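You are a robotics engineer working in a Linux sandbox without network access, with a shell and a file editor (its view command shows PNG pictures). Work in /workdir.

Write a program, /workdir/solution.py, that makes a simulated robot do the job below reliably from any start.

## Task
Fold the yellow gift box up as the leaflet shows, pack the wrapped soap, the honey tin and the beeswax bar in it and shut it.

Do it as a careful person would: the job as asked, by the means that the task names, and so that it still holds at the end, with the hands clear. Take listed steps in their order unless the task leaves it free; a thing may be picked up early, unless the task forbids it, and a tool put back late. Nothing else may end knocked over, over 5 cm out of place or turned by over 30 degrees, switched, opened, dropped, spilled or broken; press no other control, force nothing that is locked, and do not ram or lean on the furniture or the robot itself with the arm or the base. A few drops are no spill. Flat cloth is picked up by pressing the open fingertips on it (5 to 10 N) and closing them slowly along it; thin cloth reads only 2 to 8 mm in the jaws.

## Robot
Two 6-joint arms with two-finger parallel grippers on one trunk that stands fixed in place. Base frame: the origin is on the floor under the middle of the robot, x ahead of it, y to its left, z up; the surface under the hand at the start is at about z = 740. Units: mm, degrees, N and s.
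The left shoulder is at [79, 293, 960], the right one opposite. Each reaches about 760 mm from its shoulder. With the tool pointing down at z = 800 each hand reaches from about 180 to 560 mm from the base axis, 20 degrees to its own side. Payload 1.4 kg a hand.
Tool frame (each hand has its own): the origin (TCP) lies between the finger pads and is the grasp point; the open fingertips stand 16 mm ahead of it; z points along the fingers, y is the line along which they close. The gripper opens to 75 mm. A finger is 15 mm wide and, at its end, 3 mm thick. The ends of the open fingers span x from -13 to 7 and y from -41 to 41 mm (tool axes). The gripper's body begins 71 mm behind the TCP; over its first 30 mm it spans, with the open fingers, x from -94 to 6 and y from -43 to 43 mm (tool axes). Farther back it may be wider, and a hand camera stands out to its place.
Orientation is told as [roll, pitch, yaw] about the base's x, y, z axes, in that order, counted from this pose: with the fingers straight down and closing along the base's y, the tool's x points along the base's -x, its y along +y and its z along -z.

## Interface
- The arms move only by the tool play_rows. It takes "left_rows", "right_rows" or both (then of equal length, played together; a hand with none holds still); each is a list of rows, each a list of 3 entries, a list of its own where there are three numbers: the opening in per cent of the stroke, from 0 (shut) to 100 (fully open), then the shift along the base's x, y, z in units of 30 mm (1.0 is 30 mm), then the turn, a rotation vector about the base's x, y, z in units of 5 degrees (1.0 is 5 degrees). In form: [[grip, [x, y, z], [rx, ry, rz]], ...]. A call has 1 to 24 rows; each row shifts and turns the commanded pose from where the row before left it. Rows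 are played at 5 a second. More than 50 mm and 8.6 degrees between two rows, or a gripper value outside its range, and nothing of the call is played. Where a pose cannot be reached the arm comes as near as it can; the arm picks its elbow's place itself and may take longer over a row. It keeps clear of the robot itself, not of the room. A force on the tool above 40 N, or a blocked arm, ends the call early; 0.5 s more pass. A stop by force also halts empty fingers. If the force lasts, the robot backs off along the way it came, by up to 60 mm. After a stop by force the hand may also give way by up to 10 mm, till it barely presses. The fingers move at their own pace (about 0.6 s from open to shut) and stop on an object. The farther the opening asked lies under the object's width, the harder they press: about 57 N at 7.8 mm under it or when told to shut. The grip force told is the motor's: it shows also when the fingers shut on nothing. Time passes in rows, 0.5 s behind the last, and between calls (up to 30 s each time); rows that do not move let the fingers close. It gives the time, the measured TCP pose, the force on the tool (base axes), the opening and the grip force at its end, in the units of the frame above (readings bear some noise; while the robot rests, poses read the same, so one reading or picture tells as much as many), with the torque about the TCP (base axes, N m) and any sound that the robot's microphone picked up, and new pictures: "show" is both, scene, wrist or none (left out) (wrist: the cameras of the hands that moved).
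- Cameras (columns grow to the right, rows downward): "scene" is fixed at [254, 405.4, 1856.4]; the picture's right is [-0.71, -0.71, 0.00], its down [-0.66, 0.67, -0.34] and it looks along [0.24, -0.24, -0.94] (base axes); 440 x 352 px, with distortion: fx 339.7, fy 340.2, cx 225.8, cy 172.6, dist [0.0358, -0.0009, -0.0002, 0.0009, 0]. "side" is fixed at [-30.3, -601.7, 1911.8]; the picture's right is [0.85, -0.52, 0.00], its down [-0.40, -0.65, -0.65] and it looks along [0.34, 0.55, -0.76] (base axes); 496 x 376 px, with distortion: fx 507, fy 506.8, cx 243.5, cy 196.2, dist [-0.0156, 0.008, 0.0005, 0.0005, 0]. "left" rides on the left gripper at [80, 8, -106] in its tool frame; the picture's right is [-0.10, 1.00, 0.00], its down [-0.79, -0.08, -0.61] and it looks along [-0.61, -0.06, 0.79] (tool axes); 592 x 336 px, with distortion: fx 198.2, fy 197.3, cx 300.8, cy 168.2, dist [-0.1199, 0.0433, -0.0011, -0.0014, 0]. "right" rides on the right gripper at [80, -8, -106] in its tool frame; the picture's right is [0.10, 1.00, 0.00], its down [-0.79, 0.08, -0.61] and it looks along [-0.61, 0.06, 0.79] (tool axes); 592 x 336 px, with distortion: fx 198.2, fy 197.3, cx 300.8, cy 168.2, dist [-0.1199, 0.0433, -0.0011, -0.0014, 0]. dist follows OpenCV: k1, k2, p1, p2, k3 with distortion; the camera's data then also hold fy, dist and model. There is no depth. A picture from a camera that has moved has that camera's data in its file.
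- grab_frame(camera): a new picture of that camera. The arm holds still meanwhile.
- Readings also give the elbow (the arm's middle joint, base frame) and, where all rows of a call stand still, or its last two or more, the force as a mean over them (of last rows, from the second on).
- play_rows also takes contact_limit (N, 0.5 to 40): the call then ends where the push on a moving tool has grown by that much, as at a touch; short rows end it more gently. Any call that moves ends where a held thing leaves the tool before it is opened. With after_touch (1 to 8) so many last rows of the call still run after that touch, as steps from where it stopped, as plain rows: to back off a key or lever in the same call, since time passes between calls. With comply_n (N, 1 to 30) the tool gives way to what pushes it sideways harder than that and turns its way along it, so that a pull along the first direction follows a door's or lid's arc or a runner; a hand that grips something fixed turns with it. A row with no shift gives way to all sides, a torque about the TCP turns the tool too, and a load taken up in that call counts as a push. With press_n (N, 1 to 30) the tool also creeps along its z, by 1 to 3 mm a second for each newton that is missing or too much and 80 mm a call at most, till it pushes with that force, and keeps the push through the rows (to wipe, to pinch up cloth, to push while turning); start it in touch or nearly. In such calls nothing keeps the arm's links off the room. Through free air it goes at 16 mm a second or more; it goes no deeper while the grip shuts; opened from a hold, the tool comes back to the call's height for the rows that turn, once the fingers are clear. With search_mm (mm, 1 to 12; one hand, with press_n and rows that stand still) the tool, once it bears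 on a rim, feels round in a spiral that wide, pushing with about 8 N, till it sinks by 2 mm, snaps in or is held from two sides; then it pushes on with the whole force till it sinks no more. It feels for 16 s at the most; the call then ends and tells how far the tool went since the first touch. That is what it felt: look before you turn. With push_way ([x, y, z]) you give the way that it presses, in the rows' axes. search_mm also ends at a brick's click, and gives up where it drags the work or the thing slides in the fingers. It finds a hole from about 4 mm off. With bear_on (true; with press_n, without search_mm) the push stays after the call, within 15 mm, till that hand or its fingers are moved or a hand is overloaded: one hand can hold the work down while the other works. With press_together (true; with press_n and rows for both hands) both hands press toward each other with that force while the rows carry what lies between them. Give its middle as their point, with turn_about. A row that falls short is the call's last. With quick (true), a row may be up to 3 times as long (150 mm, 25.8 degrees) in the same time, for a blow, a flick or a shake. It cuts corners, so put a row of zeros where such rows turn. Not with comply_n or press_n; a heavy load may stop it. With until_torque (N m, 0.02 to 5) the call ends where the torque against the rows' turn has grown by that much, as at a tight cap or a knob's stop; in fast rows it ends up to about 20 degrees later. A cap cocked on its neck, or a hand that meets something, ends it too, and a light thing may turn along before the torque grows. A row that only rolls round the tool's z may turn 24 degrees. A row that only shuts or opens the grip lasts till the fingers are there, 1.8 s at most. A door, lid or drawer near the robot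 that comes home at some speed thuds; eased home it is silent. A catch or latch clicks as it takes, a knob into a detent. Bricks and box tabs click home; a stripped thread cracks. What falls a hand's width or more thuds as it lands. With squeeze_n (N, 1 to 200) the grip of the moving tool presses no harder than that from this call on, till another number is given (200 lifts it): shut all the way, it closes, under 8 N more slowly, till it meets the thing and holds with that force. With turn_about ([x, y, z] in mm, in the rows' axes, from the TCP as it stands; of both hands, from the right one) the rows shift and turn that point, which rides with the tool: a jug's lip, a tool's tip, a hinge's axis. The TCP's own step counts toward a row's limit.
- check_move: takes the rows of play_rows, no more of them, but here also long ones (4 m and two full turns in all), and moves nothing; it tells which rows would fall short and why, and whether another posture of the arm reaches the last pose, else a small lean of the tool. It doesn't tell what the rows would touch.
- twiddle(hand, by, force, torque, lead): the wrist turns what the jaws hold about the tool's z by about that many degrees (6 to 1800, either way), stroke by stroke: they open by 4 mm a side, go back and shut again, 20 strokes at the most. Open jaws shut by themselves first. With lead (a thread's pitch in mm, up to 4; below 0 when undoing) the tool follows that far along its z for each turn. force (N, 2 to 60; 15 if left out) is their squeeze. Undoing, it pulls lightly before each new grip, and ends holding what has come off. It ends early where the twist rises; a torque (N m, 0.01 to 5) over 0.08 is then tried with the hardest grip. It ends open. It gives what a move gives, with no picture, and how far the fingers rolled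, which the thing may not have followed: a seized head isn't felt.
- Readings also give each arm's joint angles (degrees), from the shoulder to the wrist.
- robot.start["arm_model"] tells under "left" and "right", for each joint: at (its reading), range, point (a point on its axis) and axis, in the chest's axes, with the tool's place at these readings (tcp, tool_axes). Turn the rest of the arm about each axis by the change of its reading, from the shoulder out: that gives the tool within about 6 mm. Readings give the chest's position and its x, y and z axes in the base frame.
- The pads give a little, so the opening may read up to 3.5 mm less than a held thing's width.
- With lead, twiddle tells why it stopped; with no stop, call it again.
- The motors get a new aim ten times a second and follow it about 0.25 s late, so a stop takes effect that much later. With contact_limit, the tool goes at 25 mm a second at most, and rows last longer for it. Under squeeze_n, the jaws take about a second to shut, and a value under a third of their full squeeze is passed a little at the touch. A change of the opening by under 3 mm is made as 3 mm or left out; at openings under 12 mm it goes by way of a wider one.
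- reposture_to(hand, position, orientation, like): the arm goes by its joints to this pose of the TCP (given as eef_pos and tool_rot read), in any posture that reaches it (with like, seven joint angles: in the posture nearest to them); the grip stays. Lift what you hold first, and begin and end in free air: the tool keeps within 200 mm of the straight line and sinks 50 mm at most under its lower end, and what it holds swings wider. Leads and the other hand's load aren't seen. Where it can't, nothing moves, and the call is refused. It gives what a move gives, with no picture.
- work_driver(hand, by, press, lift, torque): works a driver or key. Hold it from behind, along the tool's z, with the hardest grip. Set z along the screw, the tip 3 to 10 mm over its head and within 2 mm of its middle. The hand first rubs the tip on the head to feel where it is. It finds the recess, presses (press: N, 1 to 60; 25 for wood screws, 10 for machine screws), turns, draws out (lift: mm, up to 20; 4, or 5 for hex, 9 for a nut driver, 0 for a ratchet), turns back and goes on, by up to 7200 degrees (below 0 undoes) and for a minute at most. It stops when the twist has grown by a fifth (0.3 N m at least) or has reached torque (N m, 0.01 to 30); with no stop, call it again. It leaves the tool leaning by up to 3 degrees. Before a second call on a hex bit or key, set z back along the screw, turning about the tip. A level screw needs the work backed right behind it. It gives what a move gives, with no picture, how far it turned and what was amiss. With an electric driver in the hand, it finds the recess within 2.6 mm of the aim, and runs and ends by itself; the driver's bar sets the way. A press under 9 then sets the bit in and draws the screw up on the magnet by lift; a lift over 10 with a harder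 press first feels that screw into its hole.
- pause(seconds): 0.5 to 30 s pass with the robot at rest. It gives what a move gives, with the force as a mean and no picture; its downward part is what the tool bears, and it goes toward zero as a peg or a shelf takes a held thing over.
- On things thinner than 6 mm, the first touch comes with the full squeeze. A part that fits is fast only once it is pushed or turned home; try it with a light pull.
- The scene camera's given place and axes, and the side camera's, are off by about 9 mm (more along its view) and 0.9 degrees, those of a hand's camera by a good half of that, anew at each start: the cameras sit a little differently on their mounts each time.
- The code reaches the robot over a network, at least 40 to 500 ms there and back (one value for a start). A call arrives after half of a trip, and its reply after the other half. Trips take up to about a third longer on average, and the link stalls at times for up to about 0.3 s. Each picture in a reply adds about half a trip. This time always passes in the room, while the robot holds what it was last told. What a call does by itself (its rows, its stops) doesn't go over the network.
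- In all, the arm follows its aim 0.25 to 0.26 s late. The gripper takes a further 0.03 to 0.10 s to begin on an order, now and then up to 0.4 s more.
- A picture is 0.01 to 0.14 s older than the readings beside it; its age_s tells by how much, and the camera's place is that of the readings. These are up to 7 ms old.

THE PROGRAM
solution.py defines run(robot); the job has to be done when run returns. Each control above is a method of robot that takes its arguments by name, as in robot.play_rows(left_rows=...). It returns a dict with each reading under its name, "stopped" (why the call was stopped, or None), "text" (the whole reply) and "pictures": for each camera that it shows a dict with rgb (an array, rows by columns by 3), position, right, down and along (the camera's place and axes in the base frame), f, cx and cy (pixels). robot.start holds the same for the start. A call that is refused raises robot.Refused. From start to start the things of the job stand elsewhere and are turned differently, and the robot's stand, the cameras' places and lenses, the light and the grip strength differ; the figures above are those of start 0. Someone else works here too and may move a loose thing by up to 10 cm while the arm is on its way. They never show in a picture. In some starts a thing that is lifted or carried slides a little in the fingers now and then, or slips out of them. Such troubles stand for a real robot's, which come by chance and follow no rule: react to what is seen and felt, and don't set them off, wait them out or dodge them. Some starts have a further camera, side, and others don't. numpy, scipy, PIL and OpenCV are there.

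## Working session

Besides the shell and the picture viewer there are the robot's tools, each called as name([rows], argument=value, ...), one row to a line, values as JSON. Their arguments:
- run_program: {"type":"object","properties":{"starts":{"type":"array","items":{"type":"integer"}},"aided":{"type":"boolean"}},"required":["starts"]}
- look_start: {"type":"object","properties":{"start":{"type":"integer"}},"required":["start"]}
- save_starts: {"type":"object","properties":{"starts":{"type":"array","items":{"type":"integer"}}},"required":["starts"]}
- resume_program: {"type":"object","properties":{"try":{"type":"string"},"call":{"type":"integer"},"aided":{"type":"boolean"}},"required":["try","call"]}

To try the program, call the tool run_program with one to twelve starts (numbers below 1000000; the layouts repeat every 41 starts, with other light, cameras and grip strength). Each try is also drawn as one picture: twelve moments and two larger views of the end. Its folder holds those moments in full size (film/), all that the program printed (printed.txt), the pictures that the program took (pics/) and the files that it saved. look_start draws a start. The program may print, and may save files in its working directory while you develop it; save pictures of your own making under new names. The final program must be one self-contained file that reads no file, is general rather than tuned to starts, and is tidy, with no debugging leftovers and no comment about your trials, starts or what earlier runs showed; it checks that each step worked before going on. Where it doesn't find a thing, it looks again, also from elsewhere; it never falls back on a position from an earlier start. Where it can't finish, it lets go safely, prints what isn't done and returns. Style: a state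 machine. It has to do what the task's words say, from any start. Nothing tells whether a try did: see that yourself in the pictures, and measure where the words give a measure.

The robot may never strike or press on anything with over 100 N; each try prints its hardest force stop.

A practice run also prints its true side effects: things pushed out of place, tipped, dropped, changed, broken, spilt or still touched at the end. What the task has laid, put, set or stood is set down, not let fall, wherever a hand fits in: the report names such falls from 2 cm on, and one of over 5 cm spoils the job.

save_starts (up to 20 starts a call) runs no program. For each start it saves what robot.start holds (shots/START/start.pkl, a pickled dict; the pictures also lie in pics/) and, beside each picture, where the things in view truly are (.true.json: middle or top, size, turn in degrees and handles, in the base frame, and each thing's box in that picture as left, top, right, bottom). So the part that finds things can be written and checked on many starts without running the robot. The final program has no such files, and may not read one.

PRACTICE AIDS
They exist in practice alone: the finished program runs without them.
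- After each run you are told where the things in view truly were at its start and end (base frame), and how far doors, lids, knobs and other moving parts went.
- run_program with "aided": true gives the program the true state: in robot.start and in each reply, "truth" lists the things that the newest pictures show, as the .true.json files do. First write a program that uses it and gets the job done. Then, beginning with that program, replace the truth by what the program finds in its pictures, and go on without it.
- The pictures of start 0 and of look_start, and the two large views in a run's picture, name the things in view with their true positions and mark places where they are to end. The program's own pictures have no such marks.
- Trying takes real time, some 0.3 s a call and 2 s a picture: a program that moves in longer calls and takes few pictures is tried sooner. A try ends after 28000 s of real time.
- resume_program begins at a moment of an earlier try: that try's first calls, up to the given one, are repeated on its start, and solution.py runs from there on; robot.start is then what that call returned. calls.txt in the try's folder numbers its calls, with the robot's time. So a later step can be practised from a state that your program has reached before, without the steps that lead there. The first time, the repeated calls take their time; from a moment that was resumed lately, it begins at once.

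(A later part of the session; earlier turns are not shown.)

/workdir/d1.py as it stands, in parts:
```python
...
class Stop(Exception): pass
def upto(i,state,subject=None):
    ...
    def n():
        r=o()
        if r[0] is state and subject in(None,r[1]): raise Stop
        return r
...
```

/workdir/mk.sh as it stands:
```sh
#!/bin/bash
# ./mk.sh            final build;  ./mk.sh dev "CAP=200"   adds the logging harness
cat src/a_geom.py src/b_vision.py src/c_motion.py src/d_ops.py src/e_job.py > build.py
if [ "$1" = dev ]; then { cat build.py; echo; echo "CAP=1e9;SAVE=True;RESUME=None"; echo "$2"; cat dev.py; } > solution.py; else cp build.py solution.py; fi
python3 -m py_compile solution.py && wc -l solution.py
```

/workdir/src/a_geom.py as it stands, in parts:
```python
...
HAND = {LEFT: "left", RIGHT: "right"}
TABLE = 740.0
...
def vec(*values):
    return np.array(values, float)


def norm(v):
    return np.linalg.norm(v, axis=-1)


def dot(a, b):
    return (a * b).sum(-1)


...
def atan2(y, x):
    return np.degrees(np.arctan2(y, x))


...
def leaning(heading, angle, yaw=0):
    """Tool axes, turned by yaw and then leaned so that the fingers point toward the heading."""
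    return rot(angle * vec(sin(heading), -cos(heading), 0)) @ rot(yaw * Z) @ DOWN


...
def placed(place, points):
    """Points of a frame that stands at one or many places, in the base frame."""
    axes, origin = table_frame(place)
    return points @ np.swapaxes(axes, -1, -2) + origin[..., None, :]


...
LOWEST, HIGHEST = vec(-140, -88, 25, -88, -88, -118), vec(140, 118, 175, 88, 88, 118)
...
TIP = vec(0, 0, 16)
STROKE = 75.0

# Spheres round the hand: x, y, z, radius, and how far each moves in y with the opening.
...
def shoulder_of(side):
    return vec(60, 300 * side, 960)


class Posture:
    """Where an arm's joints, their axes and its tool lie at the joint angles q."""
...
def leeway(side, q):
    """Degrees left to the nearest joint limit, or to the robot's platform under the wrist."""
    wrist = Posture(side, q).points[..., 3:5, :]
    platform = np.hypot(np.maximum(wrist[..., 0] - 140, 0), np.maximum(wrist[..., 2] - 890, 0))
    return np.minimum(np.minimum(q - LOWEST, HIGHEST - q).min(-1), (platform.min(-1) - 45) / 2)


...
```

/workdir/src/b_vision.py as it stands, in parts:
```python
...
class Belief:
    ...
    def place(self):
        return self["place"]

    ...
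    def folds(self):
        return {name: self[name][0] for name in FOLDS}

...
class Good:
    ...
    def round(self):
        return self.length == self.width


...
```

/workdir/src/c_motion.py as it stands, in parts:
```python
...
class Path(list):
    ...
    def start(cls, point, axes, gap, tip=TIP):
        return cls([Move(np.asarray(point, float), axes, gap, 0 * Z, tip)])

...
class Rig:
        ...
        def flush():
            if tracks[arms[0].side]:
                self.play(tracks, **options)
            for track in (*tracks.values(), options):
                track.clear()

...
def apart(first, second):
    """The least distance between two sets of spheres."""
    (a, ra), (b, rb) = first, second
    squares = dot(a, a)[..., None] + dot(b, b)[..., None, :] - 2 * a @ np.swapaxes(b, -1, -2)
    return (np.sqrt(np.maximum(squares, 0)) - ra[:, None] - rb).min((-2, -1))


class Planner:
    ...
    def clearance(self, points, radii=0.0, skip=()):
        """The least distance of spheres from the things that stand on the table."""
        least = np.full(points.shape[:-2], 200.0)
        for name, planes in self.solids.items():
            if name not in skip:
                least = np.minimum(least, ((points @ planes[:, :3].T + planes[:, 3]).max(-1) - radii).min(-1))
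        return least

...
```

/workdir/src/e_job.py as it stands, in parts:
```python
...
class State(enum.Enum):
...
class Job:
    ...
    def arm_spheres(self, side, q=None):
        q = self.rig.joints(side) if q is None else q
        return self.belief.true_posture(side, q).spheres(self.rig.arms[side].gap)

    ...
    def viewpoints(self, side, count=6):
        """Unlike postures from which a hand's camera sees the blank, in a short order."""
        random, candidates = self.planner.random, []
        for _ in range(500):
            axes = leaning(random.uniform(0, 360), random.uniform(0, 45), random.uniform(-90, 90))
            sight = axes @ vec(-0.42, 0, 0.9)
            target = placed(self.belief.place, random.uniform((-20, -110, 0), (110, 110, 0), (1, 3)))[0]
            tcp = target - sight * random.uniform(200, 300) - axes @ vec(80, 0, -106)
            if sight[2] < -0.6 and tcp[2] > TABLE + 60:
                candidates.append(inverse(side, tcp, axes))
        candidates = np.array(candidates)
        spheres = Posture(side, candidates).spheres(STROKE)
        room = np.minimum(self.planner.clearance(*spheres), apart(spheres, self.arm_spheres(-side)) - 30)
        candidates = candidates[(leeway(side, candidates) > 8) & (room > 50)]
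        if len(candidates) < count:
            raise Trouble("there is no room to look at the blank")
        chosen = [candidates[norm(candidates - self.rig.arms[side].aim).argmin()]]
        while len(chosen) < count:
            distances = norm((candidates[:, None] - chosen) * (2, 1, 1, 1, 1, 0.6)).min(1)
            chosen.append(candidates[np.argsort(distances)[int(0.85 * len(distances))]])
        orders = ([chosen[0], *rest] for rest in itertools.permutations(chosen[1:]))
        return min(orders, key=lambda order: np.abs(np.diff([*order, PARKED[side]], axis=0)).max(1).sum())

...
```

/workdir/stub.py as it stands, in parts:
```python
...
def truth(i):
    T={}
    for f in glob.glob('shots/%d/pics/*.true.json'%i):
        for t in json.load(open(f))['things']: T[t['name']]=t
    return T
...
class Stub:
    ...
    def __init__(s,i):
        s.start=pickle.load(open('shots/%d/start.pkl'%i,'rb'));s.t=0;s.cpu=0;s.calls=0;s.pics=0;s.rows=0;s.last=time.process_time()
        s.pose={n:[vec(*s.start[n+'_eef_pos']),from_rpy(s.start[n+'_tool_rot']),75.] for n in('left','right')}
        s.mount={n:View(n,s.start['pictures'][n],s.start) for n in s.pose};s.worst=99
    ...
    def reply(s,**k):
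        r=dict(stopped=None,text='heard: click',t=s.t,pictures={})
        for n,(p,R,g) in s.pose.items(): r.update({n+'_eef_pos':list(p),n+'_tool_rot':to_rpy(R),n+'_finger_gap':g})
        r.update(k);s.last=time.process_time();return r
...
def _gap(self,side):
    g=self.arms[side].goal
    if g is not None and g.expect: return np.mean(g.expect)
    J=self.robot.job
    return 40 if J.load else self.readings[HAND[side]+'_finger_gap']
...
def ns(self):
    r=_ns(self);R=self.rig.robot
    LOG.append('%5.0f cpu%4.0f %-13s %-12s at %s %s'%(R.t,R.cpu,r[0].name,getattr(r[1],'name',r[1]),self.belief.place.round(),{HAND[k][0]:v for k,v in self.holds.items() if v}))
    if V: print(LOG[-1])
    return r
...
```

```bash
cd /workdir && cat > dev.py <<'E'


# ================================================================ development harness
import pickle, time, traceback, sys
np.set_printoptions(precision=1, suppress=True, linewidth=220)
TN = {"front wall": "front", "back wall": "back", "lid": "lid", "tuck flap": "tuck"}
for _s in ("left ", "right "):
    TN.update({_s + a: _s + b for a, b in (("outer wall", "outer"), ("wall top", "top"), ("inner wall", "inner"),
              ("front ear", "front ear"), ("back ear", "back ear"), ("lid wing", "wing"))})
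SH = lambda n: {"front": "F", "back": "B", "lid": "Lid", "tuck": "Tk"}.get(n) or n[0].upper() + "".join(w[0] for w in n.split()[1:])
class Cap(BaseException): pass
class Spy:
    def __init__(s, robot):
        s.r, s.start, s.Refused, s.n, s.t = robot, robot.start, robot.Refused, 0, 0.0
        s.f, s.tr, s.recs, s.looks, s.T, s.TF, s.place, s.tilt, s.troubles = open("log.txt", "w"), open("trace.txt", "w"), [], [], {}, {}, None, 0, 0
        s.note("start", robot.start, {})
    def log(s, *a):
        for f in (s.f, s.tr): print("%3d %5.1f" % (s.n, s.t), *a, file=f, flush=True)
    def note(s, name, reply, k):
        s.t = reply.get("t", s.t); old = dict(s.TF); op = s.place
        for t in reply.get("truth") or []:
            s.T[t["name"]] = t; n = t["name"].replace("yellow gift box", "").strip()
            if n in TN: s.TF[TN[n]] = t["now"]
            if t["name"] == "yellow gift box": s.place, s.tilt = vec(*t["centre"][:2], (t["yaw"] + 180) % 180 - 90), t.get("tilt", 0)
        s.recs.append((s.n, name, k, {a: ({c: {x: y for x, y in p.items() if x != "rgb"} for c, p in b.items()} if a == "pictures" else b) for a, b in reply.items()}))
        what = name[:5] + "".join(" %s%d" % (h[0].upper(), len(k[h + "_rows"])) for h in ("left", "right") if h + "_rows" in k) + " " + str(k.get("camera", k.get("squeeze_n", k.get("seconds", ""))))
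        ch = " ".join("%s%.0f" % (SH(n), a) for n, a in s.TF.items() if abs(a - old.get(n, 0)) > 0.5)
        mv = " box%s t%s" % (s.place, s.tilt) if s.place is not None and (op is None or norm(s.place - op) > 0.5 or s.tilt) else ""
        extra = [l for l in reply["text"].splitlines() if "heard" in l or "reach" in l] if name != "start" else []
        if name != "grab_frame" or ch or mv:
            print("%3d %5.1f  %-14s g%.1f/%.1f %s%s %s" % (s.n, s.t, what, reply.get("left_finger_gap", -1), reply.get("right_finger_gap", -1), ch, mv, (reply["stopped"] or "") + " ".join(extra)), file=s.tr, flush=True)
    def __getattr__(s, name):
        def f(**k):
            if s.t > CAP: raise Cap("time cap")
            s.n += 1; reply = getattr(s.r, name)(**k); s.note(name, reply, k); return reply
        return f
    def versus(s, B, names=()):
        if s.place is None: return "place %s %s" % (B.place, " ".join("%s%.0f" % (SH(n), B.folds[n]) for n in names))
        F = B.folds
        return "dplace %s " % (B.place - s.place) + " ".join("%s %.0f/%.0f" % (SH(n), F[n], s.TF[n]) for n in s.TF if n in names or abs(F[n] - s.TF[n]) > 5)
def wrap(cls, name, before=None, after=None):
    inner = getattr(cls, name)
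    def f(self, *a, **k):
        if before: before(self, *a, **k)
        r = inner(self, *a, **k)
        if after: after(self, r, *a, **k)
        return r
    setattr(cls, name, f)
def _view(self, r, name): r.call = SPY.n
wrap(Rig, "view", after=_view)
def _prelook(self, sides=(), check=()):
    SPY.looks.append(dict(n=SPY.n, mean=self.belief.mean.copy(), cov=self.belief.cov.copy(), sides=list(sides), check=list(check)))
wrap(Job, "look", before=_prelook, after=lambda self, r, sides=(), check=(): SPY.log("  look", list(sides), SPY.versus(self.belief, check)))
def _fit(self, r, views):
    SPY.lastfit = self.match
    if not r or self.match[0] < 0.7 * self.match[1] or self.match[2] > 25: SPY.log("  fit", "ok" if r else "FAILED", [v.name for v in views], "%d/%d chi %.0f" % self.match)
wrap(Belief, "fit", after=_fit)
def _state(self, r):
    SPY.state = "%s %s" % (r[0].name, getattr(r[1], "name", r[1]) or "")
    SPY.log(SPY.state, "at", self.belief.place.round(), {HAND[k][0]: v for k, v in self.holds.items() if v} or "", "| true " + " ".join("%s%.0f" % (SH(n), a) for n, a in SPY.TF.items() if abs(a) > 2.5))
    SPY.looks.append(dict(n=SPY.n, mean=self.belief.mean.copy(), cov=self.belief.cov.copy(), state=SPY.state))
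    if r[0].name in STOP_AT: raise Cap("reached " + r[0].name)
wrap(Job, "next_state", after=_state)
def _recover(self):
    e = sys.exc_info()[1]
    if e is None: return
    SPY.troubles += 1; SPY.log("TROUBLE", e, [f.name for f in traceback.extract_tb(e.__traceback__)][1:])
    if SPY.troubles > TROUBLES: raise Cap("too many troubles")
wrap(Job, "recover", before=_recover)
wrap(Job, "begin", before=lambda self, side, op, *a: SPY.log("  begin", HAND[side], op.__name__, [x for x in a if np.isscalar(x)]))
wrap(Job, "carry", before=lambda self, side, legs: SPY.log("  carry", HAND[side], self.holds[side], np.array(legs).round().tolist()))
wrap(Job, "pick", before=lambda self, good, side, frame, *a: SPY.log("  pick", good.name, HAND[side], frame, a, "true", [SPY.T.get(good.name, {}).get(k) for k in ("centre", "yaw")]))
def _room(self, r, views):
    tr = lambda n: vec(*SPY.T[n]["centre"][:2], SPY.T[n]["yaw"]) if n in SPY.T else None
    SPY.log("  room", SPY.versus(self.belief), "leaflet" in self.planner.solids, "edge %.0f" % self.planner.table_edge, "board", self.board, tr("goods board"), [(g.name[-4:], p - tr(g.name) if g.name in SPY.T else p) for g, p in self.spots.items()])
wrap(Job, "note_room", after=_room)
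def run(robot):
    global SPY
    SPY = Spy(robot)
    try:
        job = SPY.job = Job(SPY)
        (EXPERIMENT or Job.run)(job)
    except Cap as cap: print("stopped:", cap)
    except Exception:
        traceback.print_exc(file=SPY.f); print(traceback.format_exc()[-600:])
    finally:
        print("t %.0f in %s" % (SPY.t, getattr(SPY, "state", ""))); SPY.f.flush()
        pickle.dump((SPY.recs, SPY.looks), open("record.pkl", "wb"))
E
sed -i 's/CAP=1e9;SAVE=True;RESUME=None/CAP=1e9;TROUBLES=99;STOP_AT=();EXPERIMENT=None/' mk.sh
python3 - <<'E'
s=open('/workdir/src/e_job.py').read()
s=s.replace('''        for _ in range(500):
            axes = leaning(random.uniform(0, 360), random.uniform(0, 45), random.uniform(-90, 90))
            sight = axes @ vec(-0.42, 0, 0.9)
            target = placed(self.belief.place, random.uniform((-20, -110, 0), (110, 110, 0), (1, 3)))[0]
            tcp = target - sight * random.uniform(200, 300) - axes @ vec(80, 0, -106)
''','''        far = max(0, norm(vec(*self.belief.place[:2], 960) - shoulder_of(side)) - 620)
        for _ in range(900):
            axes = leaning(random.uniform(0, 360), random.uniform(0, 45), random.uniform(-90, 90))
            sight = axes @ vec(-0.42, 0, 0.9)
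            target = placed(self.belief.place, random.uniform((-20, -110, 0), (110, 110, 0), (1, 3)))[0]
            tcp = target - sight * (random.uniform(200, 300) + far / 2) - axes @ vec(80, 0, -106)
''')
open('/workdir/src/e_job.py','w').write(s)
E
cat > d6.py <<'E'
from d1 import *
for i in (7,1,15,2):
    J=upto(i,State.CREASE_FRONT);print(i,stub.LOG[-1],J.tries.values())
E
python3 d6.py; cat > devtest.py <<'E'
import stub,os
os.makedirs('/tmp/dt',exist_ok=True);src=open('dev.py').read()
T=stub.truth(0);stub.GP={g:stub.vec(*T[g.name]['centre'][:2],T[g.name]['yaw']) for g in stub.GOODS};stub.LOG=[];stub.CARRY=[]
R=stub.Stub(0);R.start['truth']=list(T.values());os.chdir('/tmp/dt')
exec("CAP=300;TROUBLES=2;STOP_AT=()\ndef EXPERIMENT(j):\n j.T=T_;R_.job=j;j.run()\n"+src,stub.__dict__);stub.T_=T;stub.R_=R
stub.run(R)
E
python3 devtest.py; head -30 /tmp/dt/log.txt | cut -c1-220
```

```text
Trouble in measuring the arms against the blank: there is no room to look at the blank
Trouble in measuring the arms against the blank: there is no room to look at the blank
Trouble in measuring the arms against the blank: there is no room to look at the blank
7    76 cpu   3 CREASE_FRONT  None         at [465. 347. -10.] {} dict_values([1, 1, 4])
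1    59 cpu   2 CREASE_FRONT  None         at [472. 358. -40.] {} dict_values([1, 1, 1])
15    58 cpu   2 CREASE_FRONT  None         at [376. 353. -17.] {} dict_values([1, 1, 1])
Trouble in measuring the arms against the blank: there is no room to look at the blank
Trouble in measuring the arms against the blank: there is no room to look at the blank
Trouble in measuring the arms against the blank: there is no room to look at the blank
2    77 cpu   3 CREASE_FRONT  None         at [486. 298.  13.] {} dict_values([1, 1, 4])
g>", line 85, in run
  File "<string>", line 3, in EXPERIMENT
  File "src/e_job.py", line 56, in run
    p=GP.get(good)
    
  File "<string>", line 48, in f
  File "/workdir/stub.py", line 68, in ns
    LOG.append('%5.0f cpu%4.0f %-13s %-12s at %s %s'%(R.t,R.cpu,r[0].name,getattr(r[1],'name',r[1]),self.belief.place.round(),{HAND[k][0]:v for k,v in self.holds.items() if v}))
               ~~~~~~~~~~~~~~~~~~~~~~~~~~~~~~~~~~~~~^~~~~~~~~~~~~~~~~~~~~~~~~~~~~~~~~~~~~~~~~~~~~~~~~~~~~~~~~~~~~~~~~~~~~~~~~~~~~~~~~~~~~~~~~~~~~~~~~~~~~~~~~~~~~~~~~~~~~~~~~~~~
TypeError: must be real number, not function

t 0 in <function Spy.__getattr__.<locals>.f at 0x7f291f97d800>
Traceback (most recent call last):
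  File "<string>", line 85, in run
  File "<string>", line 3, in EXPERIMENT
  File "src/e_job.py", line 56, in run
    p=GP.get(good)
    
  File "<string>", line 48, in f
  File "/workdir/stub.py", line 68, in ns
    LOG.append('%5.0f cpu%4.0f %-13s %-12s at %s %s'%(R.t,R.cpu,r[0].name,getattr(r[1],'name',r[1]),self.belief.place.round(),{HAND[k][0]:v for k,v in self.holds.items() if v}))
               ~~~~~~~~~~~~~~~~~~~~~~~~~~~~~~~~~~~~~^~~~~~~~~~~~~~~~~~~~~~~~~~~~~~~~~~~~~~~~~~~~~~~~~~~~~~~~~~~~~~~~~~~~~~~~~~~~~~~~~~~~~~~~~~~~~~~~~~~~~~~~~~~~~~~~~~~~~~~~~~~~
TypeError: must be real number, not function
```

```bash
cd /workdir && python3 - <<'E'
s=open('/workdir/src/e_job.py').read()
a=s.index('        random, candidates = self.planner.random, []');b=s.index('        if len(candidates) < count:')
s=s[:a]+'''        centre = vec(*self.belief.place[:2], TABLE)
        bearing = atan2(*(centre - shoulder_of(side))[1::-1])
        q = self.planner.random.uniform(np.r_[bearing - 35, LOWEST[1:] + 8], np.r_[bearing + 35, HIGHEST[1:] - 8], (40000, 6))
        arm = Posture(side, q)
        eye, sight = arm.tcp + arm.axes @ EYE, arm.axes @ SIGHT
        distance = norm(centre - eye)
        good = ((dot(centre - eye, sight) > 0.9 * distance) & (eye[:, 2] - TABLE > 0.55 * distance) & (distance > 200)
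                & (arm.axes[:, 2, 2] < -0.6) & (arm.tcp[:, 2] > TABLE + 60))
        q, distance = q[good], distance[good]
        spheres = Posture(side, q).spheres(STROKE)
        room = np.min([self.planner.clearance(*spheres), apart(spheres, self.arm_spheres(-side)) - 30,
                       (spheres[0][..., 2] - spheres[1]).min(-1) - TABLE, 6 * leeway(side, q)], 0)
        candidates = q[room > 45][np.argsort(distance[room > 45])[:max(30, (distance[room > 45] < 310).sum())]]
'''+s[b:]
open('/workdir/src/e_job.py','w').write(s)
s=open('/workdir/src/a_geom.py').read()
s=s.replace('''STROKE = 75.0
''','''EYE, SIGHT = vec(80, 0, -106), vec(-0.42, 0, 0.907)     # a hand's camera, and where it sees past the fingers
STROKE = 75.0
''')
open('/workdir/src/a_geom.py','w').write(s)
s=open('/workdir/stub.py').read()
s=s.replace("R=self.rig.robot","R=Stub.me").replace("J=self.robot.job","J=Stub.me.job").replace("s.start=pickle","Stub.me=s;s.start=pickle")
open('/workdir/stub.py','w').write(s)
E
cat >> d6.py <<'E'
for i in (7,1,0,28):
    J=upto(i,State.CALIBRATE)
    for sd in HAND:
        t0=time.time();Q=np.array(J.viewpoints(sd));a=Posture(sd,Q);print(i,sd,'%.2f'%(time.time()-t0),norm(a.tcp+a.axes@EYE-vec(*J.belief.place[:2],740)),Q.std(0),np.abs(np.diff(Q,axis=0)).max(1).sum().round())
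E
python3 d6.py;python3 devtest.py; head -30 /tmp/dt/log.txt | cut -c1-220
```

```text
7    73 cpu   2 CREASE_FRONT  None         at [465. 347. -10.] {} dict_values([1, 1, 1])
1    70 cpu   2 CREASE_FRONT  None         at [472. 358. -40.] {} dict_values([1, 1, 1])
15    71 cpu   2 CREASE_FRONT  None         at [376. 353. -17.] {} dict_values([1, 1, 1])
2    71 cpu   2 CREASE_FRONT  None         at [486. 298.  13.] {} dict_values([1, 1, 1])
7 1 0.06 [303.  258.9 303.5 296.2 275.9 249.6] [16.7 21.3 30.6 27.4 25.3 66.8] 425.0
7 -1 0.04 [427.3 270.2 393.1 445.2 367.4 428.2] [12.7 13.6 21.1 20.7 17.9 75.2] 361.0
1 1 0.13 [307.2 262.  283.5 209.8 226.4 223.4] [19.2 14.3 19.  20.5 32.2 69.6] 351.0
1 -1 0.12 [461.8 446.1 390.5 374.9 420.7 337.3] [ 8.5 12.1 20.4 17.  12.4 74.8] 306.0
0 1 0.07 [249.9 277.5 273.  230.1 299.3 231.8] [19.5 25.3 24.1 27.2 25.2 53.7] 317.0
0 -1 0.05 [309.9 303.6 291.2 254.7 302.7 310. ] [ 6.6 13.1 23.9 18.2 12.2 63.2] 336.0
28 1 0.06 [283.2 282.7 258.6 250.3 211.7 284.1] [14.3 26.2 38.5 33.9 24.  59.1] 366.0
28 -1 0.05 [307.8 240.9 259.9 207.7 299.6 281.7] [20.9 19.  31.6 26.3 30.6 62.7] 313.0
 File "<string>", line 85, in run
  File "<string>", line 3, in EXPERIMENT
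  File "src/e_job.py", line 62, in run
    _put(self,good,side,path,place)
                ^^^^^^^^^^^^^^^^^^^
  File "/workdir/stub.py", line 97, in sv
    _sv(self);t=self.T['yellow gift box'];B=self.belief;B.frozen=1
    ~~~^^^^^^
  File "src/e_job.py", line 375, in survey
  File "<string>", line 48, in f
  File "/workdir/stub.py", line 89, in fit
    keep[0]=self.mean.copy();return _fit(self,views)
                                    ~~~~^^^^^^^^^^^^
TypeError: _fit() missing 1 required positional argument: 'views'

t 7 in SURVEY 
  0   0.0 SURVEY  at [400. 200.   0.]  | true 
Traceback (most recent call last):
  File "<string>", line 85, in run
  File "<string>", line 3, in EXPERIMENT
  File "src/e_job.py", line 62, in run
    _put(self,good,side,path,place)
                ^^^^^^^^^^^^^^^^^^^
  File "/workdir/stub.py", line 97, in sv
    _sv(self);t=self.T['yellow gift box'];B=self.belief;B.frozen=1
    ~~~^^^^^^
  File "src/e_job.py", line 375, in survey
  File "<string>", line 48, in f
  File "/workdir/stub.py", line 89, in fit
    keep[0]=self.mean.copy();return _fit(self,views)
                                    ~~~~^^^^^^^^^^^^
TypeError: _fit() missing 1 required positional argument: 'views'
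```

```bash
cd /workdir && sed -i 's/_fit(self,views)/_sfit(self,views)/g' stub.py && python3 devtest.py; head -30 /tmp/dt/log.txt | cut -c1-220; ./mk.sh dev "CAP=250;TROUBLES=2"
```

```text
stopped: time cap
t 301 in FOLD_EARS 1
  0   0.0 SURVEY  at [400. 200.   0.]  | true 
  4   6.8   room dplace [-5.6 -8.4 -0.3]  True edge 206 board [ 419.3 -209.3   72. ] [ 425. -204. -105.] [('soap', array([0., 0., 0.])), (' bar', array([0., 0., 0.])), (' tin', array([0., 0., 0.]))]
  4   6.8   room dplace [-0.1 -0.1 -0.1]  True edge 212 board [ 424.3 -199.3   72. ] [ 425. -204. -105.] [('soap', array([0., 0., 0.])), (' bar', array([0., 0., 0.])), (' tin', array([0., 0., 0.]))]
  4   6.8 CALIBRATE 1 at [371. 201. -10.]  | true 
 23  34.5 CALIBRATE -1 at [371. 201. -10.]  | true 
 42  64.5   fit ok ['scene', 'right'] 468/469 chi 26
 44  66.1   room dplace [-0.1 -0.1 -0.1]  True edge 212 board [ 424.3 -199.3   72. ] [ 425. -204. -105.] [('soap', array([0., 0., 0.])), (' bar', array([0., 0., 0.])), (' tin', array([0., 0., 0.]))]
 44  66.1 CREASE_FRONT  at [371. 201. -10.]  | true 
 44  66.1   begin left crease_front [52, 1, 35, 20]
 47  72.3   look [1] dplace [-0.1 -0.1 -0.1] 
 59  93.9   look [1] dplace [-0.1 -0.1 -0.1] F 23/0
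 59  93.9 RAISE_FRONT  at [371. 201. -10.]  | true 
 60  99.8   begin right press [33, 25, 22]
 63 105.1   look [-1] dplace [-0.1 -0.1 -0.1] F 23/0
 64 108.4   begin left raise_front [25, 70]
 67 110.5   look [1] dplace [-0.1 -0.1 -0.1] F 23/0
 77 133.7   look [1] dplace [-0.1 -0.1 -0.1] F 87/0
 77 133.7 RAISE_BACK  at [371. 201. -10.]  | true 
 77 133.7   begin left grip_front [45, 0, -1]
 80 137.2   look [1] dplace [-0.1 -0.1 -0.1] F 87/0
 82 140.0   carry left front [[375.0, 200.0, -15.0], [380.0, 200.0, -20.0]]
 83 142.3   begin right raise_back []
 86 145.4   look [-1] dplace [  9.  -1. -10.] F 88/0
 90 154.1   begin left press [0, 140, 18]
 95 160.4   look [1] dplace [  9.  -1. -10.] F 88/0 B 14/-0
104 182.6   look [-1] dplace [  9.  -1. -10.] F 88/0 B 64/-0
104 182.6 FOLD_EARS -1 at [380. 200. -20.]  | true 
104 182.6   begin left grip_front [45, 0, -1]
107 186.3   look [1] dplace [  9.  -1. -10.] F 88/0 B 64/-0
109 189.2   carry left front [[380.0, 210.0, -10.0], [380.0, 220.0, 0.0]]
2292 solution.py
```

run_program(starts=[0,2,5,8,9,11,13,17,19,23,25,30], aided=true)

```text
start 0: the program ran to its end; ended at 116 s after 80 calls; force stops 0; side effects: gift box front is still touched; picture: runs/056_start0/film.png
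truly, at the start (base frame, mm): yellow gift box middle [371.0, 201.0, 741.0], turned -100.0 degrees; wrapped soap middle [510.0, -228.0, 756.0], turned -108.0 degrees; yellow gift box inside top [375.0, 200.0, 743.0], turned -100.0 degrees; honey tin middle [338.0, -181.0, 757.0], turned -105.0 degrees; beeswax bar middle [425.0, -204.0, 756.0], turned -101.0 degrees; goods board middle [425.0, -204.0, 744.0], turned -105.0 degrees; yellow gift box front wall middle [284.0, 216.0, 741.0], turned to 0.0 degrees (shut 90.0, open 0.0); yellow gift box back wall middle [458.0, 186.0, 741.0], turned to -0.0 degrees (shut 90.0, open 0.0); yellow gift box right outer wall middle [349.0, 78.0, 741.0], turned to -0.0 degrees (shut 90.0, open 0.0); yellow gift box right front ear middle [267.0, 110.0, 741.0], turned to -0.0 degrees (shut 90.0, open 0.0); yellow gift box right back ear middle [437.0, 80.0, 741.0], turned to 0.0 degrees (shut 90.0, open 0.0); yellow gift box left front ear middle [304.0, 322.0, 741.0], turned to -0.0 degrees (shut 90.0, open 0.0); yellow gift box left outer wall middle [392.0, 324.0, 741.0], turned to -0.0 degrees (shut 90.0, open 0.0); yellow gift box right wall top middle [342.0, 39.0, 741.0], turned to 0.0 degrees (shut 90.0, open 0.0); yellow gift box left back ear middle [474.0, 292.0, 741.0], turned to 0.0 degrees (shut 90.0, open 0.0); yellow gift box left wall top middle [399.0, 363.0, 741.0], turned to 0.0 degrees (shut 90.0, open 0.0)
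truly, at the end (base frame, mm): yellow gift box middle [363.0, 202.0, 742.0], turned -99.0 degrees; wrapped soap middle [510.0, -228.0, 756.0], turned -108.0 degrees; yellow gift box inside top [366.0, 201.0, 743.0], turned -99.0 degrees; honey tin middle [338.0, -181.0, 757.0], turned -105.0 degrees; beeswax bar middle [425.0, -204.0, 756.0], turned -101.0 degrees; yellow gift box front wall middle [276.0, 216.0, 741.0], turned to 0.0 degrees (shut 90.0, open 0.0); yellow gift box left front ear middle [294.0, 322.0, 742.0], turned to 0.0 degrees (shut 90.0, open 0.0); yellow gift box left outer wall middle [382.0, 325.0, 742.0], turned to 0.0 degrees (shut 90.0, open 0.0); yellow gift box right front ear middle [260.0, 109.0, 742.0], turned to 0.0 degrees (shut 90.0, open 0.0); yellow gift box left wall top middle [388.0, 365.0, 742.0], turned to 0.0 degrees (shut 90.0, open 0.0); yellow gift box right outer wall middle [343.0, 78.0, 742.0], turned to 0.0 degrees (shut 90.0, open 0.0); yellow gift box back wall middle [450.0, 188.0, 742.0], turned to -0.0 degrees (shut 90.0, open 0.0); yellow gift box left inner wall middle [394.0, 403.0, 742.0], turned to 0.0 degrees (shut 90.0, open 0.0); yellow gift box left back ear middle [465.0, 295.0, 742.0], turned to 0.0 degrees (shut 90.0, open 0.0); yellow gift box right wall top middle [337.0, 39.0, 742.0], turned to 0.0 degrees (shut 90.0, open 0.0); yellow gift box right back ear middle [431.0, 82.0, 742.0], turned to 0.0 degrees (shut 90.0, open 0.0)
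truly, parts that move: yellow gift box front wall turns from 90 (shut) to 0 (open) degrees: 0 at the start, 0 to 0 on the way, 0 at the end; yellow gift box back wall turns from 90 (shut) to 0 (open) degrees: -0 at the start, -0 to -0 on the way, -0 at the end; yellow gift box right outer wall turns from 90 (shut) to 0 (open) degrees: -0 at the start, -0 to -0 on the way, 0 at the end; yellow gift box right front ear turns from 90 (shut) to 0 (open) degrees: -0 at the start, -0 to -0 on the way, 0 at the end; yellow gift box right back ear turns from 90 (shut) to 0 (open) degrees: 0 at the start, 0 to 0 on the way, 0 at the end; yellow gift box left front ear turns from 90 (shut) to 0 (open) degrees: -0 at the start, -0 to -0 on the way, 0 at the end; yellow gift box left outer wall turns from 90 (shut) to 0 (open) degrees: -0 at the start, -0 to -0 on the way, 0 at the end; yellow gift box right wall top turns from 90 (shut) to 0 (open) degrees: 0 at the start, 0 to 0 on the way, 0 at the end
Trouble in creasing the front wall: a move was cut short: out of reach
Trouble in creasing the front wall: a move was cut short: out of reach
Trouble in creasing the front wall: a move was cut short: out of reach
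stopped: too many troubles
t 116 in CREASE_FRONT

start 2: the program ran to its end; ended at 217 s after 133 calls; force stops 0; side effects: none; picture: runs/056_start2/film.png
truly, at the start (base frame, mm): yellow gift box middle [486.0, 298.0, 741.0], turned -77.0 degrees; wrapped soap middle [531.0, -65.0, 756.0], turned 14.0 degrees; yellow gift box inside top [490.0, 299.0, 743.0], turned -77.0 degrees; honey tin middle [582.0, -236.0, 757.0], turned 17.0 degrees; beeswax bar middle [556.0, -150.0, 756.0], turned 21.0 degrees; yellow gift box front wall middle [401.0, 279.0, 741.0], turned to -0.0 degrees (shut 90.0, open 0.0); yellow gift box right front ear middle [425.0, 174.0, 741.0], turned to -0.0 degrees (shut 90.0, open 0.0); yellow gift box left front ear middle [379.0, 384.0, 741.0], turned to -0.0 degrees (shut 90.0, open 0.0); yellow gift box right outer wall middle [514.0, 176.0, 741.0], turned to -0.0 degrees (shut 90.0, open 0.0); yellow gift box right wall top middle [522.0, 137.0, 741.0], turned to 0.0 degrees (shut 90.0, open 0.0); yellow gift box right inner wall middle [531.0, 99.0, 741.0], turned to 0.0 degrees (shut 90.0, open 0.0); yellow gift box left outer wall middle [459.0, 420.0, 741.0], turned to -0.0 degrees (shut 90.0, open 0.0); yellow gift box left wall top middle [451.0, 459.0, 741.0], turned to 0.0 degrees (shut 90.0, open 0.0); yellow gift box right back ear middle [594.0, 211.0, 741.0], turned to 0.0 degrees (shut 90.0, open 0.0); yellow gift box back wall middle [572.0, 317.0, 741.0], turned to -0.0 degrees (shut 90.0, open 0.0); goods board middle [556.0, -150.0, 744.0], turned 17.0 degrees
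truly, at the end (base frame, mm): yellow gift box middle [478.0, 261.0, 742.0], turned -83.0 degrees; wrapped soap middle [531.0, -65.0, 756.0], turned 14.0 degrees; yellow gift box inside top [482.0, 261.0, 743.0], turned -83.0 degrees; honey tin middle [582.0, -236.0, 757.0], turned 17.0 degrees; beeswax bar middle [556.0, -150.0, 756.0], turned 21.0 degrees; yellow gift box left front ear middle [380.0, 358.0, 748.0], turned to 0.1 degrees (shut 90.0, open 0.0); yellow gift box left inner wall middle [454.0, 463.0, 742.0], turned to -0.0 degrees (shut 90.0, open 0.0); yellow gift box left wall top middle [459.0, 424.0, 742.0], turned to -0.0 degrees (shut 90.0, open 0.0); yellow gift box front wall middle [391.0, 251.0, 748.0], turned to 10.7 degrees (shut 90.0, open 0.0); yellow gift box left outer wall middle [464.0, 385.0, 742.0], turned to 0.4 degrees (shut 90.0, open 0.0)
truly, parts that move: yellow gift box front wall turns from 90 (shut) to 0 (open) degrees: -0 at the start, -0 to 32.6 on the way, 10.7 at the end; yellow gift box right front ear turns from 90 (shut) to 0 (open) degrees: -0 at the start, -0 to 0.1 on the way, 0.1 at the end; yellow gift box left front ear turns from 90 (shut) to 0 (open) degrees: -0 at the start, -0 to 0.1 on the way, 0.1 at the end; yellow gift box right outer wall turns from 90 (shut) to 0 (open) degrees: -0 at the start, -0 to 1.6 on the way, 0.3 at the end; yellow gift box right wall top turns from 90 (shut) to 0 (open) degrees: 0 at the start, 0 to 0 on the way, 0 at the end; yellow gift box right inner wall turns from 90 (shut) to 0 (open) degrees: 0 at the start, 0 to 0 on the way, -0 at the end; yellow gift box left outer wall turns from 90 (shut) to 0 (open) degrees: -0 at the start, -0 to 1.6 on the way, 0.4 at the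 end; yellow gift box left wall top turns from 90 (shut) to 0 (open) degrees: 0 at the start, 0 to 0 on the way, -0 at the end
Trouble in raising the front wall: a move was cut short: stopped in row 12 (right hand): the arm was blocked; the commanded pose is now the measured one
Not done: creasing the front wall keeps failing. Side walls latched: 0 of 2. Goods not packed: wrapped soap, beeswax bar, honey tin. Lid at 1 of 90 degrees.
t 216 in CREASE_FRONT

start 5: the program ran to its end; ended at 111 s after 74 calls; force stops 0; side effects: none; picture: runs/056_start5/film.png
truly, at the start (base frame, mm): yellow gift box middle [330.0, 183.0, 741.0], turned -113.0 degrees; wrapped soap middle [516.0, -223.0, 756.0], turned -123.0 degrees; yellow gift box inside top [334.0, 181.0, 743.0], turned -113.0 degrees; honey tin middle [362.0, -135.0, 757.0], turned -120.0 degrees; beeswax bar middle [440.0, -179.0, 756.0], turned -116.0 degrees; yellow gift box right outer wall middle [282.0, 68.0, 741.0], turned to -0.0 degrees (shut 90.0, open 0.0); yellow gift box right front ear middle [209.0, 117.0, 741.0], turned to -0.0 degrees (shut 90.0, open 0.0); yellow gift box front wall middle [250.0, 217.0, 741.0], turned to 0.0 degrees (shut 90.0, open 0.0); yellow gift box right back ear middle [368.0, 50.0, 741.0], turned to 0.0 degrees (shut 90.0, open 0.0); yellow gift box back wall middle [412.0, 149.0, 741.0], turned to -0.0 degrees (shut 90.0, open 0.0); yellow gift box right wall top middle [267.0, 31.0, 741.0], turned to 0.0 degrees (shut 90.0, open 0.0); yellow gift box right inner wall middle [251.0, -5.0, 741.0], turned to 0.0 degrees (shut 90.0, open 0.0); yellow gift box left outer wall middle [379.0, 298.0, 741.0], turned to -0.0 degrees (shut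 90.0, open 0.0); yellow gift box left front ear middle [292.0, 316.0, 741.0], turned to -0.0 degrees (shut 90.0, open 0.0); yellow gift box left back ear middle [452.0, 249.0, 741.0], turned to 0.0 degrees (shut 90.0, open 0.0); yellow gift box right lid wing middle [450.0, 20.0, 741.0], turned to 0.0 degrees (shut 90.0, open 0.0)
truly, at the end (base frame, mm): yellow gift box middle [330.0, 183.0, 741.0], turned -113.0 degrees; wrapped soap middle [516.0, -223.0, 756.0], turned -123.0 degrees; yellow gift box inside top [334.0, 181.0, 743.0], turned -113.0 degrees; honey tin middle [362.0, -135.0, 757.0], turned -120.0 degrees; beeswax bar middle [440.0, -179.0, 756.0], turned -116.0 degrees; yellow gift box front wall middle [250.0, 217.0, 741.0], turned to 0.0 degrees (shut 90.0, open 0.0); yellow gift box left front ear middle [292.0, 316.0, 741.0], turned to -0.0 degrees (shut 90.0, open 0.0); yellow gift box left outer wall middle [379.0, 298.0, 741.0], turned to -0.0 degrees (shut 90.0, open 0.0); yellow gift box right front ear middle [209.0, 117.0, 741.0], turned to -0.0 degrees (shut 90.0, open 0.0); yellow gift box left wall top middle [394.0, 335.0, 741.0], turned to 0.0 degrees (shut 90.0, open 0.0); yellow gift box right outer wall middle [282.0, 68.0, 741.0], turned to -0.0 degrees (shut 90.0, open 0.0); yellow gift box back wall middle [412.0, 149.0, 741.0], turned to -0.0 degrees (shut 90.0, open 0.0); yellow gift box left inner wall middle [409.0, 371.0, 741.0], turned to 0.0 degrees (shut 90.0, open 0.0); yellow gift box left back ear middle [452.0, 249.0, 741.0], turned to 0.0 degrees (shut 90.0, open 0.0); yellow gift box right wall top middle [267.0, 31.0, 741.0], turned to 0.0 degrees (shut 90.0, open 0.0); yellow gift box right back ear middle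 [368.0, 50.0, 741.0], turned to 0.0 degrees (shut 90.0, open 0.0)
truly, parts that move: yellow gift box right outer wall turns from 90 (shut) to 0 (open) degrees: -0 at the start, -0 to -0 on the way, -0 at the end; yellow gift box right front ear turns from 90 (shut) to 0 (open) degrees: -0 at the start, -0 to -0 on the way, -0 at the end; yellow gift box front wall turns from 90 (shut) to 0 (open) degrees: 0 at the start, 0 to 0 on the way, 0 at the end; yellow gift box right back ear turns from 90 (shut) to 0 (open) degrees: 0 at the start, 0 to 0 on the way, 0 at the end; yellow gift box back wall turns from 90 (shut) to 0 (open) degrees: -0 at the start, -0 to -0 on the way, -0 at the end; yellow gift box right wall top turns from 90 (shut) to 0 (open) degrees: 0 at the start, 0 to 0 on the way, 0 at the end; yellow gift box right inner wall turns from 90 (shut) to 0 (open) degrees: 0 at the start, 0 to 0 on the way, 0 at the end; yellow gift box left outer wall turns from 90 (shut) to 0 (open) degrees: -0 at the start, -0 to -0 on the way, -0 at the end
Trouble in creasing the front wall: a move was cut short: out of reach
Trouble in creasing the front wall: a move was cut short: out of reach
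Trouble in creasing the front wall: a move was cut short: out of reach
stopped: too many troubles
t 111 in CREASE_FRONT

start 8: the program ran to its end; ended at 171 s after 104 calls; force stops 0; side effects: gift box is still touched; picture: runs/056_start8/film.png
truly, at the start (base frame, mm): yellow gift box middle [428.0, 118.0, 741.0], turned -105.0 degrees; wrapped soap middle [498.0, -267.0, 756.0], turned -80.0 degrees; yellow gift box inside top [432.0, 117.0, 743.0], turned -105.0 degrees; honey tin middle [325.0, -307.0, 757.0], turned -77.0 degrees; beeswax bar middle [413.0, -287.0, 756.0], turned -73.0 degrees; yellow gift box right front ear middle [317.0, 36.0, 741.0], turned to -0.0 degrees (shut 90.0, open 0.0); goods board middle [413.0, -287.0, 744.0], turned -77.0 degrees; yellow gift box front wall middle [343.0, 140.0, 741.0], turned to 0.0 degrees (shut 90.0, open 0.0); yellow gift box right inner wall middle [377.0, -79.0, 741.0], turned to 0.0 degrees (shut 90.0, open 0.0); yellow gift box right outer wall middle [396.0, -3.0, 741.0], turned to -0.0 degrees (shut 90.0, open 0.0); yellow gift box right wall top middle [386.0, -41.0, 741.0], turned to 0.0 degrees (shut 90.0, open 0.0); yellow gift box left front ear middle [372.0, 244.0, 741.0], turned to -0.0 degrees (shut 90.0, open 0.0); yellow gift box right back ear middle [485.0, -8.0, 741.0], turned to 0.0 degrees (shut 90.0, open 0.0); yellow gift box back wall middle [513.0, 96.0, 741.0], turned to -0.0 degrees (shut 90.0, open 0.0); yellow gift box left outer wall middle [460.0, 239.0, 741.0], turned to -0.0 degrees (shut 90.0, open 0.0); yellow gift box right lid wing middle [570.0, -26.0, 741.0], turned to 0.0 degrees (shut 90.0, open 0.0)
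truly, at the end (base frame, mm): yellow gift box middle [423.0, 119.0, 742.0], turned -105.0 degrees; wrapped soap middle [498.0, -267.0, 756.0], turned -80.0 degrees; yellow gift box inside top [427.0, 118.0, 743.0], turned -105.0 degrees; honey tin middle [325.0, -307.0, 757.0], turned -77.0 degrees; beeswax bar middle [413.0, -287.0, 756.0], turned -73.0 degrees; yellow gift box back wall middle [509.0, 97.0, 741.0], turned to -0.0 degrees (shut 90.0, open 0.0); yellow gift box right back ear middle [480.0, -7.0, 742.0], turned to 0.0 degrees (shut 90.0, open 0.0); yellow gift box right outer wall middle [392.0, -2.0, 742.0], turned to 0.4 degrees (shut 90.0, open 0.0); yellow gift box front wall middle [339.0, 141.0, 748.0], turned to 10.9 degrees (shut 90.0, open 0.0); yellow gift box left front ear middle [368.0, 245.0, 748.0], turned to 0.1 degrees (shut 90.0, open 0.0); yellow gift box right wall top middle [382.0, -40.0, 742.0], turned to -0.0 degrees (shut 90.0, open 0.0); yellow gift box right front ear middle [313.0, 37.0, 748.0], turned to 0.0 degrees (shut 90.0, open 0.0); yellow gift box lid middle [592.0, 75.0, 742.0], turned to 0.0 degrees (shut 90.0, open 0.0); yellow gift box left back ear middle [535.0, 202.0, 742.0], turned to 0.0 degrees (shut 90.0, open 0.0); yellow gift box right lid wing middle [565.0, -25.0, 742.0], turned to 0.0 degrees (shut 90.0, open 0.0); yellow gift box left outer wall middle [455.0, 240.0, 742.0], turned to 0.4 degrees (shut 90.0, open 0.0)
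truly, parts that move: yellow gift box right front ear turns from 90 (shut) to 0 (open) degrees: -0 at the start, -0 to -0 on the way, 0 at the end; yellow gift box front wall turns from 90 (shut) to 0 (open) degrees: 0 at the start, 0 to 33.3 on the way, 10.9 at the end; yellow gift box right inner wall turns from 90 (shut) to 0 (open) degrees: 0 at the start, 0 to 0 on the way, -0 at the end; yellow gift box right outer wall turns from 90 (shut) to 0 (open) degrees: -0 at the start, -0 to 1.5 on the way, 0.4 at the end; yellow gift box right wall top turns from 90 (shut) to 0 (open) degrees: 0 at the start, 0 to 0 on the way, -0 at the end; yellow gift box left front ear turns from 90 (shut) to 0 (open) degrees: -0 at the start, -0 to 0.1 on the way, 0.1 at the end; yellow gift box right back ear turns from 90 (shut) to 0 (open) degrees: 0 at the start, 0 to 0 on the way, 0 at the end; yellow gift box back wall turns from 90 (shut) to 0 (open) degrees: -0 at the start, -0.6 to -0 on the way, -0 at the end
Trouble in raising the front wall: a move was cut short: stopped in row 12 (right hand): the arm was blocked; the commanded pose is now the measured one
Trouble in raising the front wall: a move was cut short: stopped in row 12 (right hand): the arm was blocked; the commanded pose is now the measured one
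Trouble in raising the front wall: a move was cut short: stopped in row 12 (right hand): the arm was blocked; the commanded pose is now the measured one
stopped: too many troubles
t 170 in RAISE_FRONT

start 9: the program ran to its end; ended at 123 s after 72 calls; force stops 0; side effects: none; picture: runs/056_start9/film.png
truly, at the start (base frame, mm): yellow gift box middle [295.0, 354.0, 741.0], turned -98.0 degrees; wrapped soap middle [406.0, -63.0, 756.0], turned -74.0 degrees; yellow gift box inside top [299.0, 353.0, 743.0], turned -98.0 degrees; honey tin middle [237.0, -119.0, 757.0], turned -71.0 degrees; beeswax bar middle [322.0, -91.0, 756.0], turned -67.0 degrees; goods board middle [322.0, -91.0, 744.0], turned -71.0 degrees; yellow gift box right outer wall middle [278.0, 230.0, 741.0], turned to -0.0 degrees (shut 90.0, open 0.0); yellow gift box right back ear middle [366.0, 235.0, 741.0], turned to 0.0 degrees (shut 90.0, open 0.0); yellow gift box back wall middle [383.0, 342.0, 741.0], turned to -0.0 degrees (shut 90.0, open 0.0); yellow gift box right wall top middle [273.0, 190.0, 741.0], turned to 0.0 degrees (shut 90.0, open 0.0); yellow gift box right inner wall middle [267.0, 152.0, 741.0], turned to 0.0 degrees (shut 90.0, open 0.0); yellow gift box right front ear middle [195.0, 259.0, 741.0], turned to -0.0 degrees (shut 90.0, open 0.0); yellow gift box front wall middle [209.0, 366.0, 741.0], turned to 0.0 degrees (shut 90.0, open 0.0); yellow gift box right lid wing middle [453.0, 227.0, 741.0], turned to 0.0 degrees (shut 90.0, open 0.0); yellow gift box lid middle [468.0, 330.0, 741.0], turned to -0.0 degrees (shut 90.0, open 0.0); yellow gift box left back ear middle [396.0, 448.0, 741.0], turned to 0.0 degrees (shut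 90.0, open 0.0)
truly, at the end (base frame, mm): yellow gift box middle [295.0, 354.0, 741.0], turned -98.0 degrees; wrapped soap middle [406.0, -63.0, 756.0], turned -74.0 degrees; yellow gift box inside top [299.0, 353.0, 743.0], turned -98.0 degrees; honey tin middle [237.0, -119.0, 757.0], turned -71.0 degrees; beeswax bar middle [322.0, -91.0, 756.0], turned -67.0 degrees; yellow gift box front wall middle [209.0, 366.0, 741.0], turned to 0.0 degrees (shut 90.0, open 0.0); yellow gift box left front ear middle [225.0, 472.0, 741.0], turned to -0.0 degrees (shut 90.0, open 0.0); yellow gift box left outer wall middle [313.0, 478.0, 741.0], turned to -0.0 degrees (shut 90.0, open 0.0); yellow gift box left wall top middle [318.0, 517.0, 741.0], turned to 0.0 degrees (shut 90.0, open 0.0); yellow gift box right front ear middle [195.0, 259.0, 741.0], turned to -0.0 degrees (shut 90.0, open 0.0); yellow gift box left inner wall middle [324.0, 556.0, 741.0], turned to 0.0 degrees (shut 90.0, open 0.0); yellow gift box back wall middle [383.0, 342.0, 741.0], turned to -0.0 degrees (shut 90.0, open 0.0); yellow gift box left back ear middle [396.0, 448.0, 741.0], turned to 0.0 degrees (shut 90.0, open 0.0); yellow gift box right outer wall middle [278.0, 230.0, 741.0], turned to -0.0 degrees (shut 90.0, open 0.0); yellow gift box right wall top middle [273.0, 190.0, 741.0], turned to 0.0 degrees (shut 90.0, open 0.0); yellow gift box right back ear middle [366.0, 235.0, 741.0], turned to 0.0 degrees (shut 90.0, open 0.0)
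truly, parts that move: yellow gift box right outer wall turns from 90 (shut) to 0 (open) degrees: -0 at the start, -0 to -0 on the way, -0 at the end; yellow gift box right back ear turns from 90 (shut) to 0 (open) degrees: 0 at the start, 0 to 0 on the way, 0 at the end; yellow gift box back wall turns from 90 (shut) to 0 (open) degrees: -0 at the start, -0 to -0 on the way, -0 at the end; yellow gift box right wall top turns from 90 (shut) to 0 (open) degrees: 0 at the start, 0 to 0 on the way, 0 at the end; yellow gift box right inner wall turns from 90 (shut) to 0 (open) degrees: 0 at the start, 0 to 0 on the way, 0 at the end; yellow gift box right front ear turns from 90 (shut) to 0 (open) degrees: -0 at the start, -0 to -0 on the way, -0 at the end; yellow gift box front wall turns from 90 (shut) to 0 (open) degrees: 0 at the start, 0 to 0 on the way, 0 at the end; yellow gift box right lid wing turns from 90 (shut) to 0 (open) degrees: 0 at the start, 0 to 0 on the way, 0 at the end
Trouble in measuring the arms against the blank: a move was cut short: out of reach
Trouble in creasing the front wall: a move was cut short: stopped in row 7 (left hand): the arm was blocked (arm near the robot's body); the commanded pose is now the measured one
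Trouble in creasing the front wall: a move was cut short: out of reach
stopped: too many troubles
t 123 in CREASE_FRONT

start 11: the program ran to its end; ended at 92 s after 75 calls; force stops 0; side effects: none; picture: runs/056_start11/film.png
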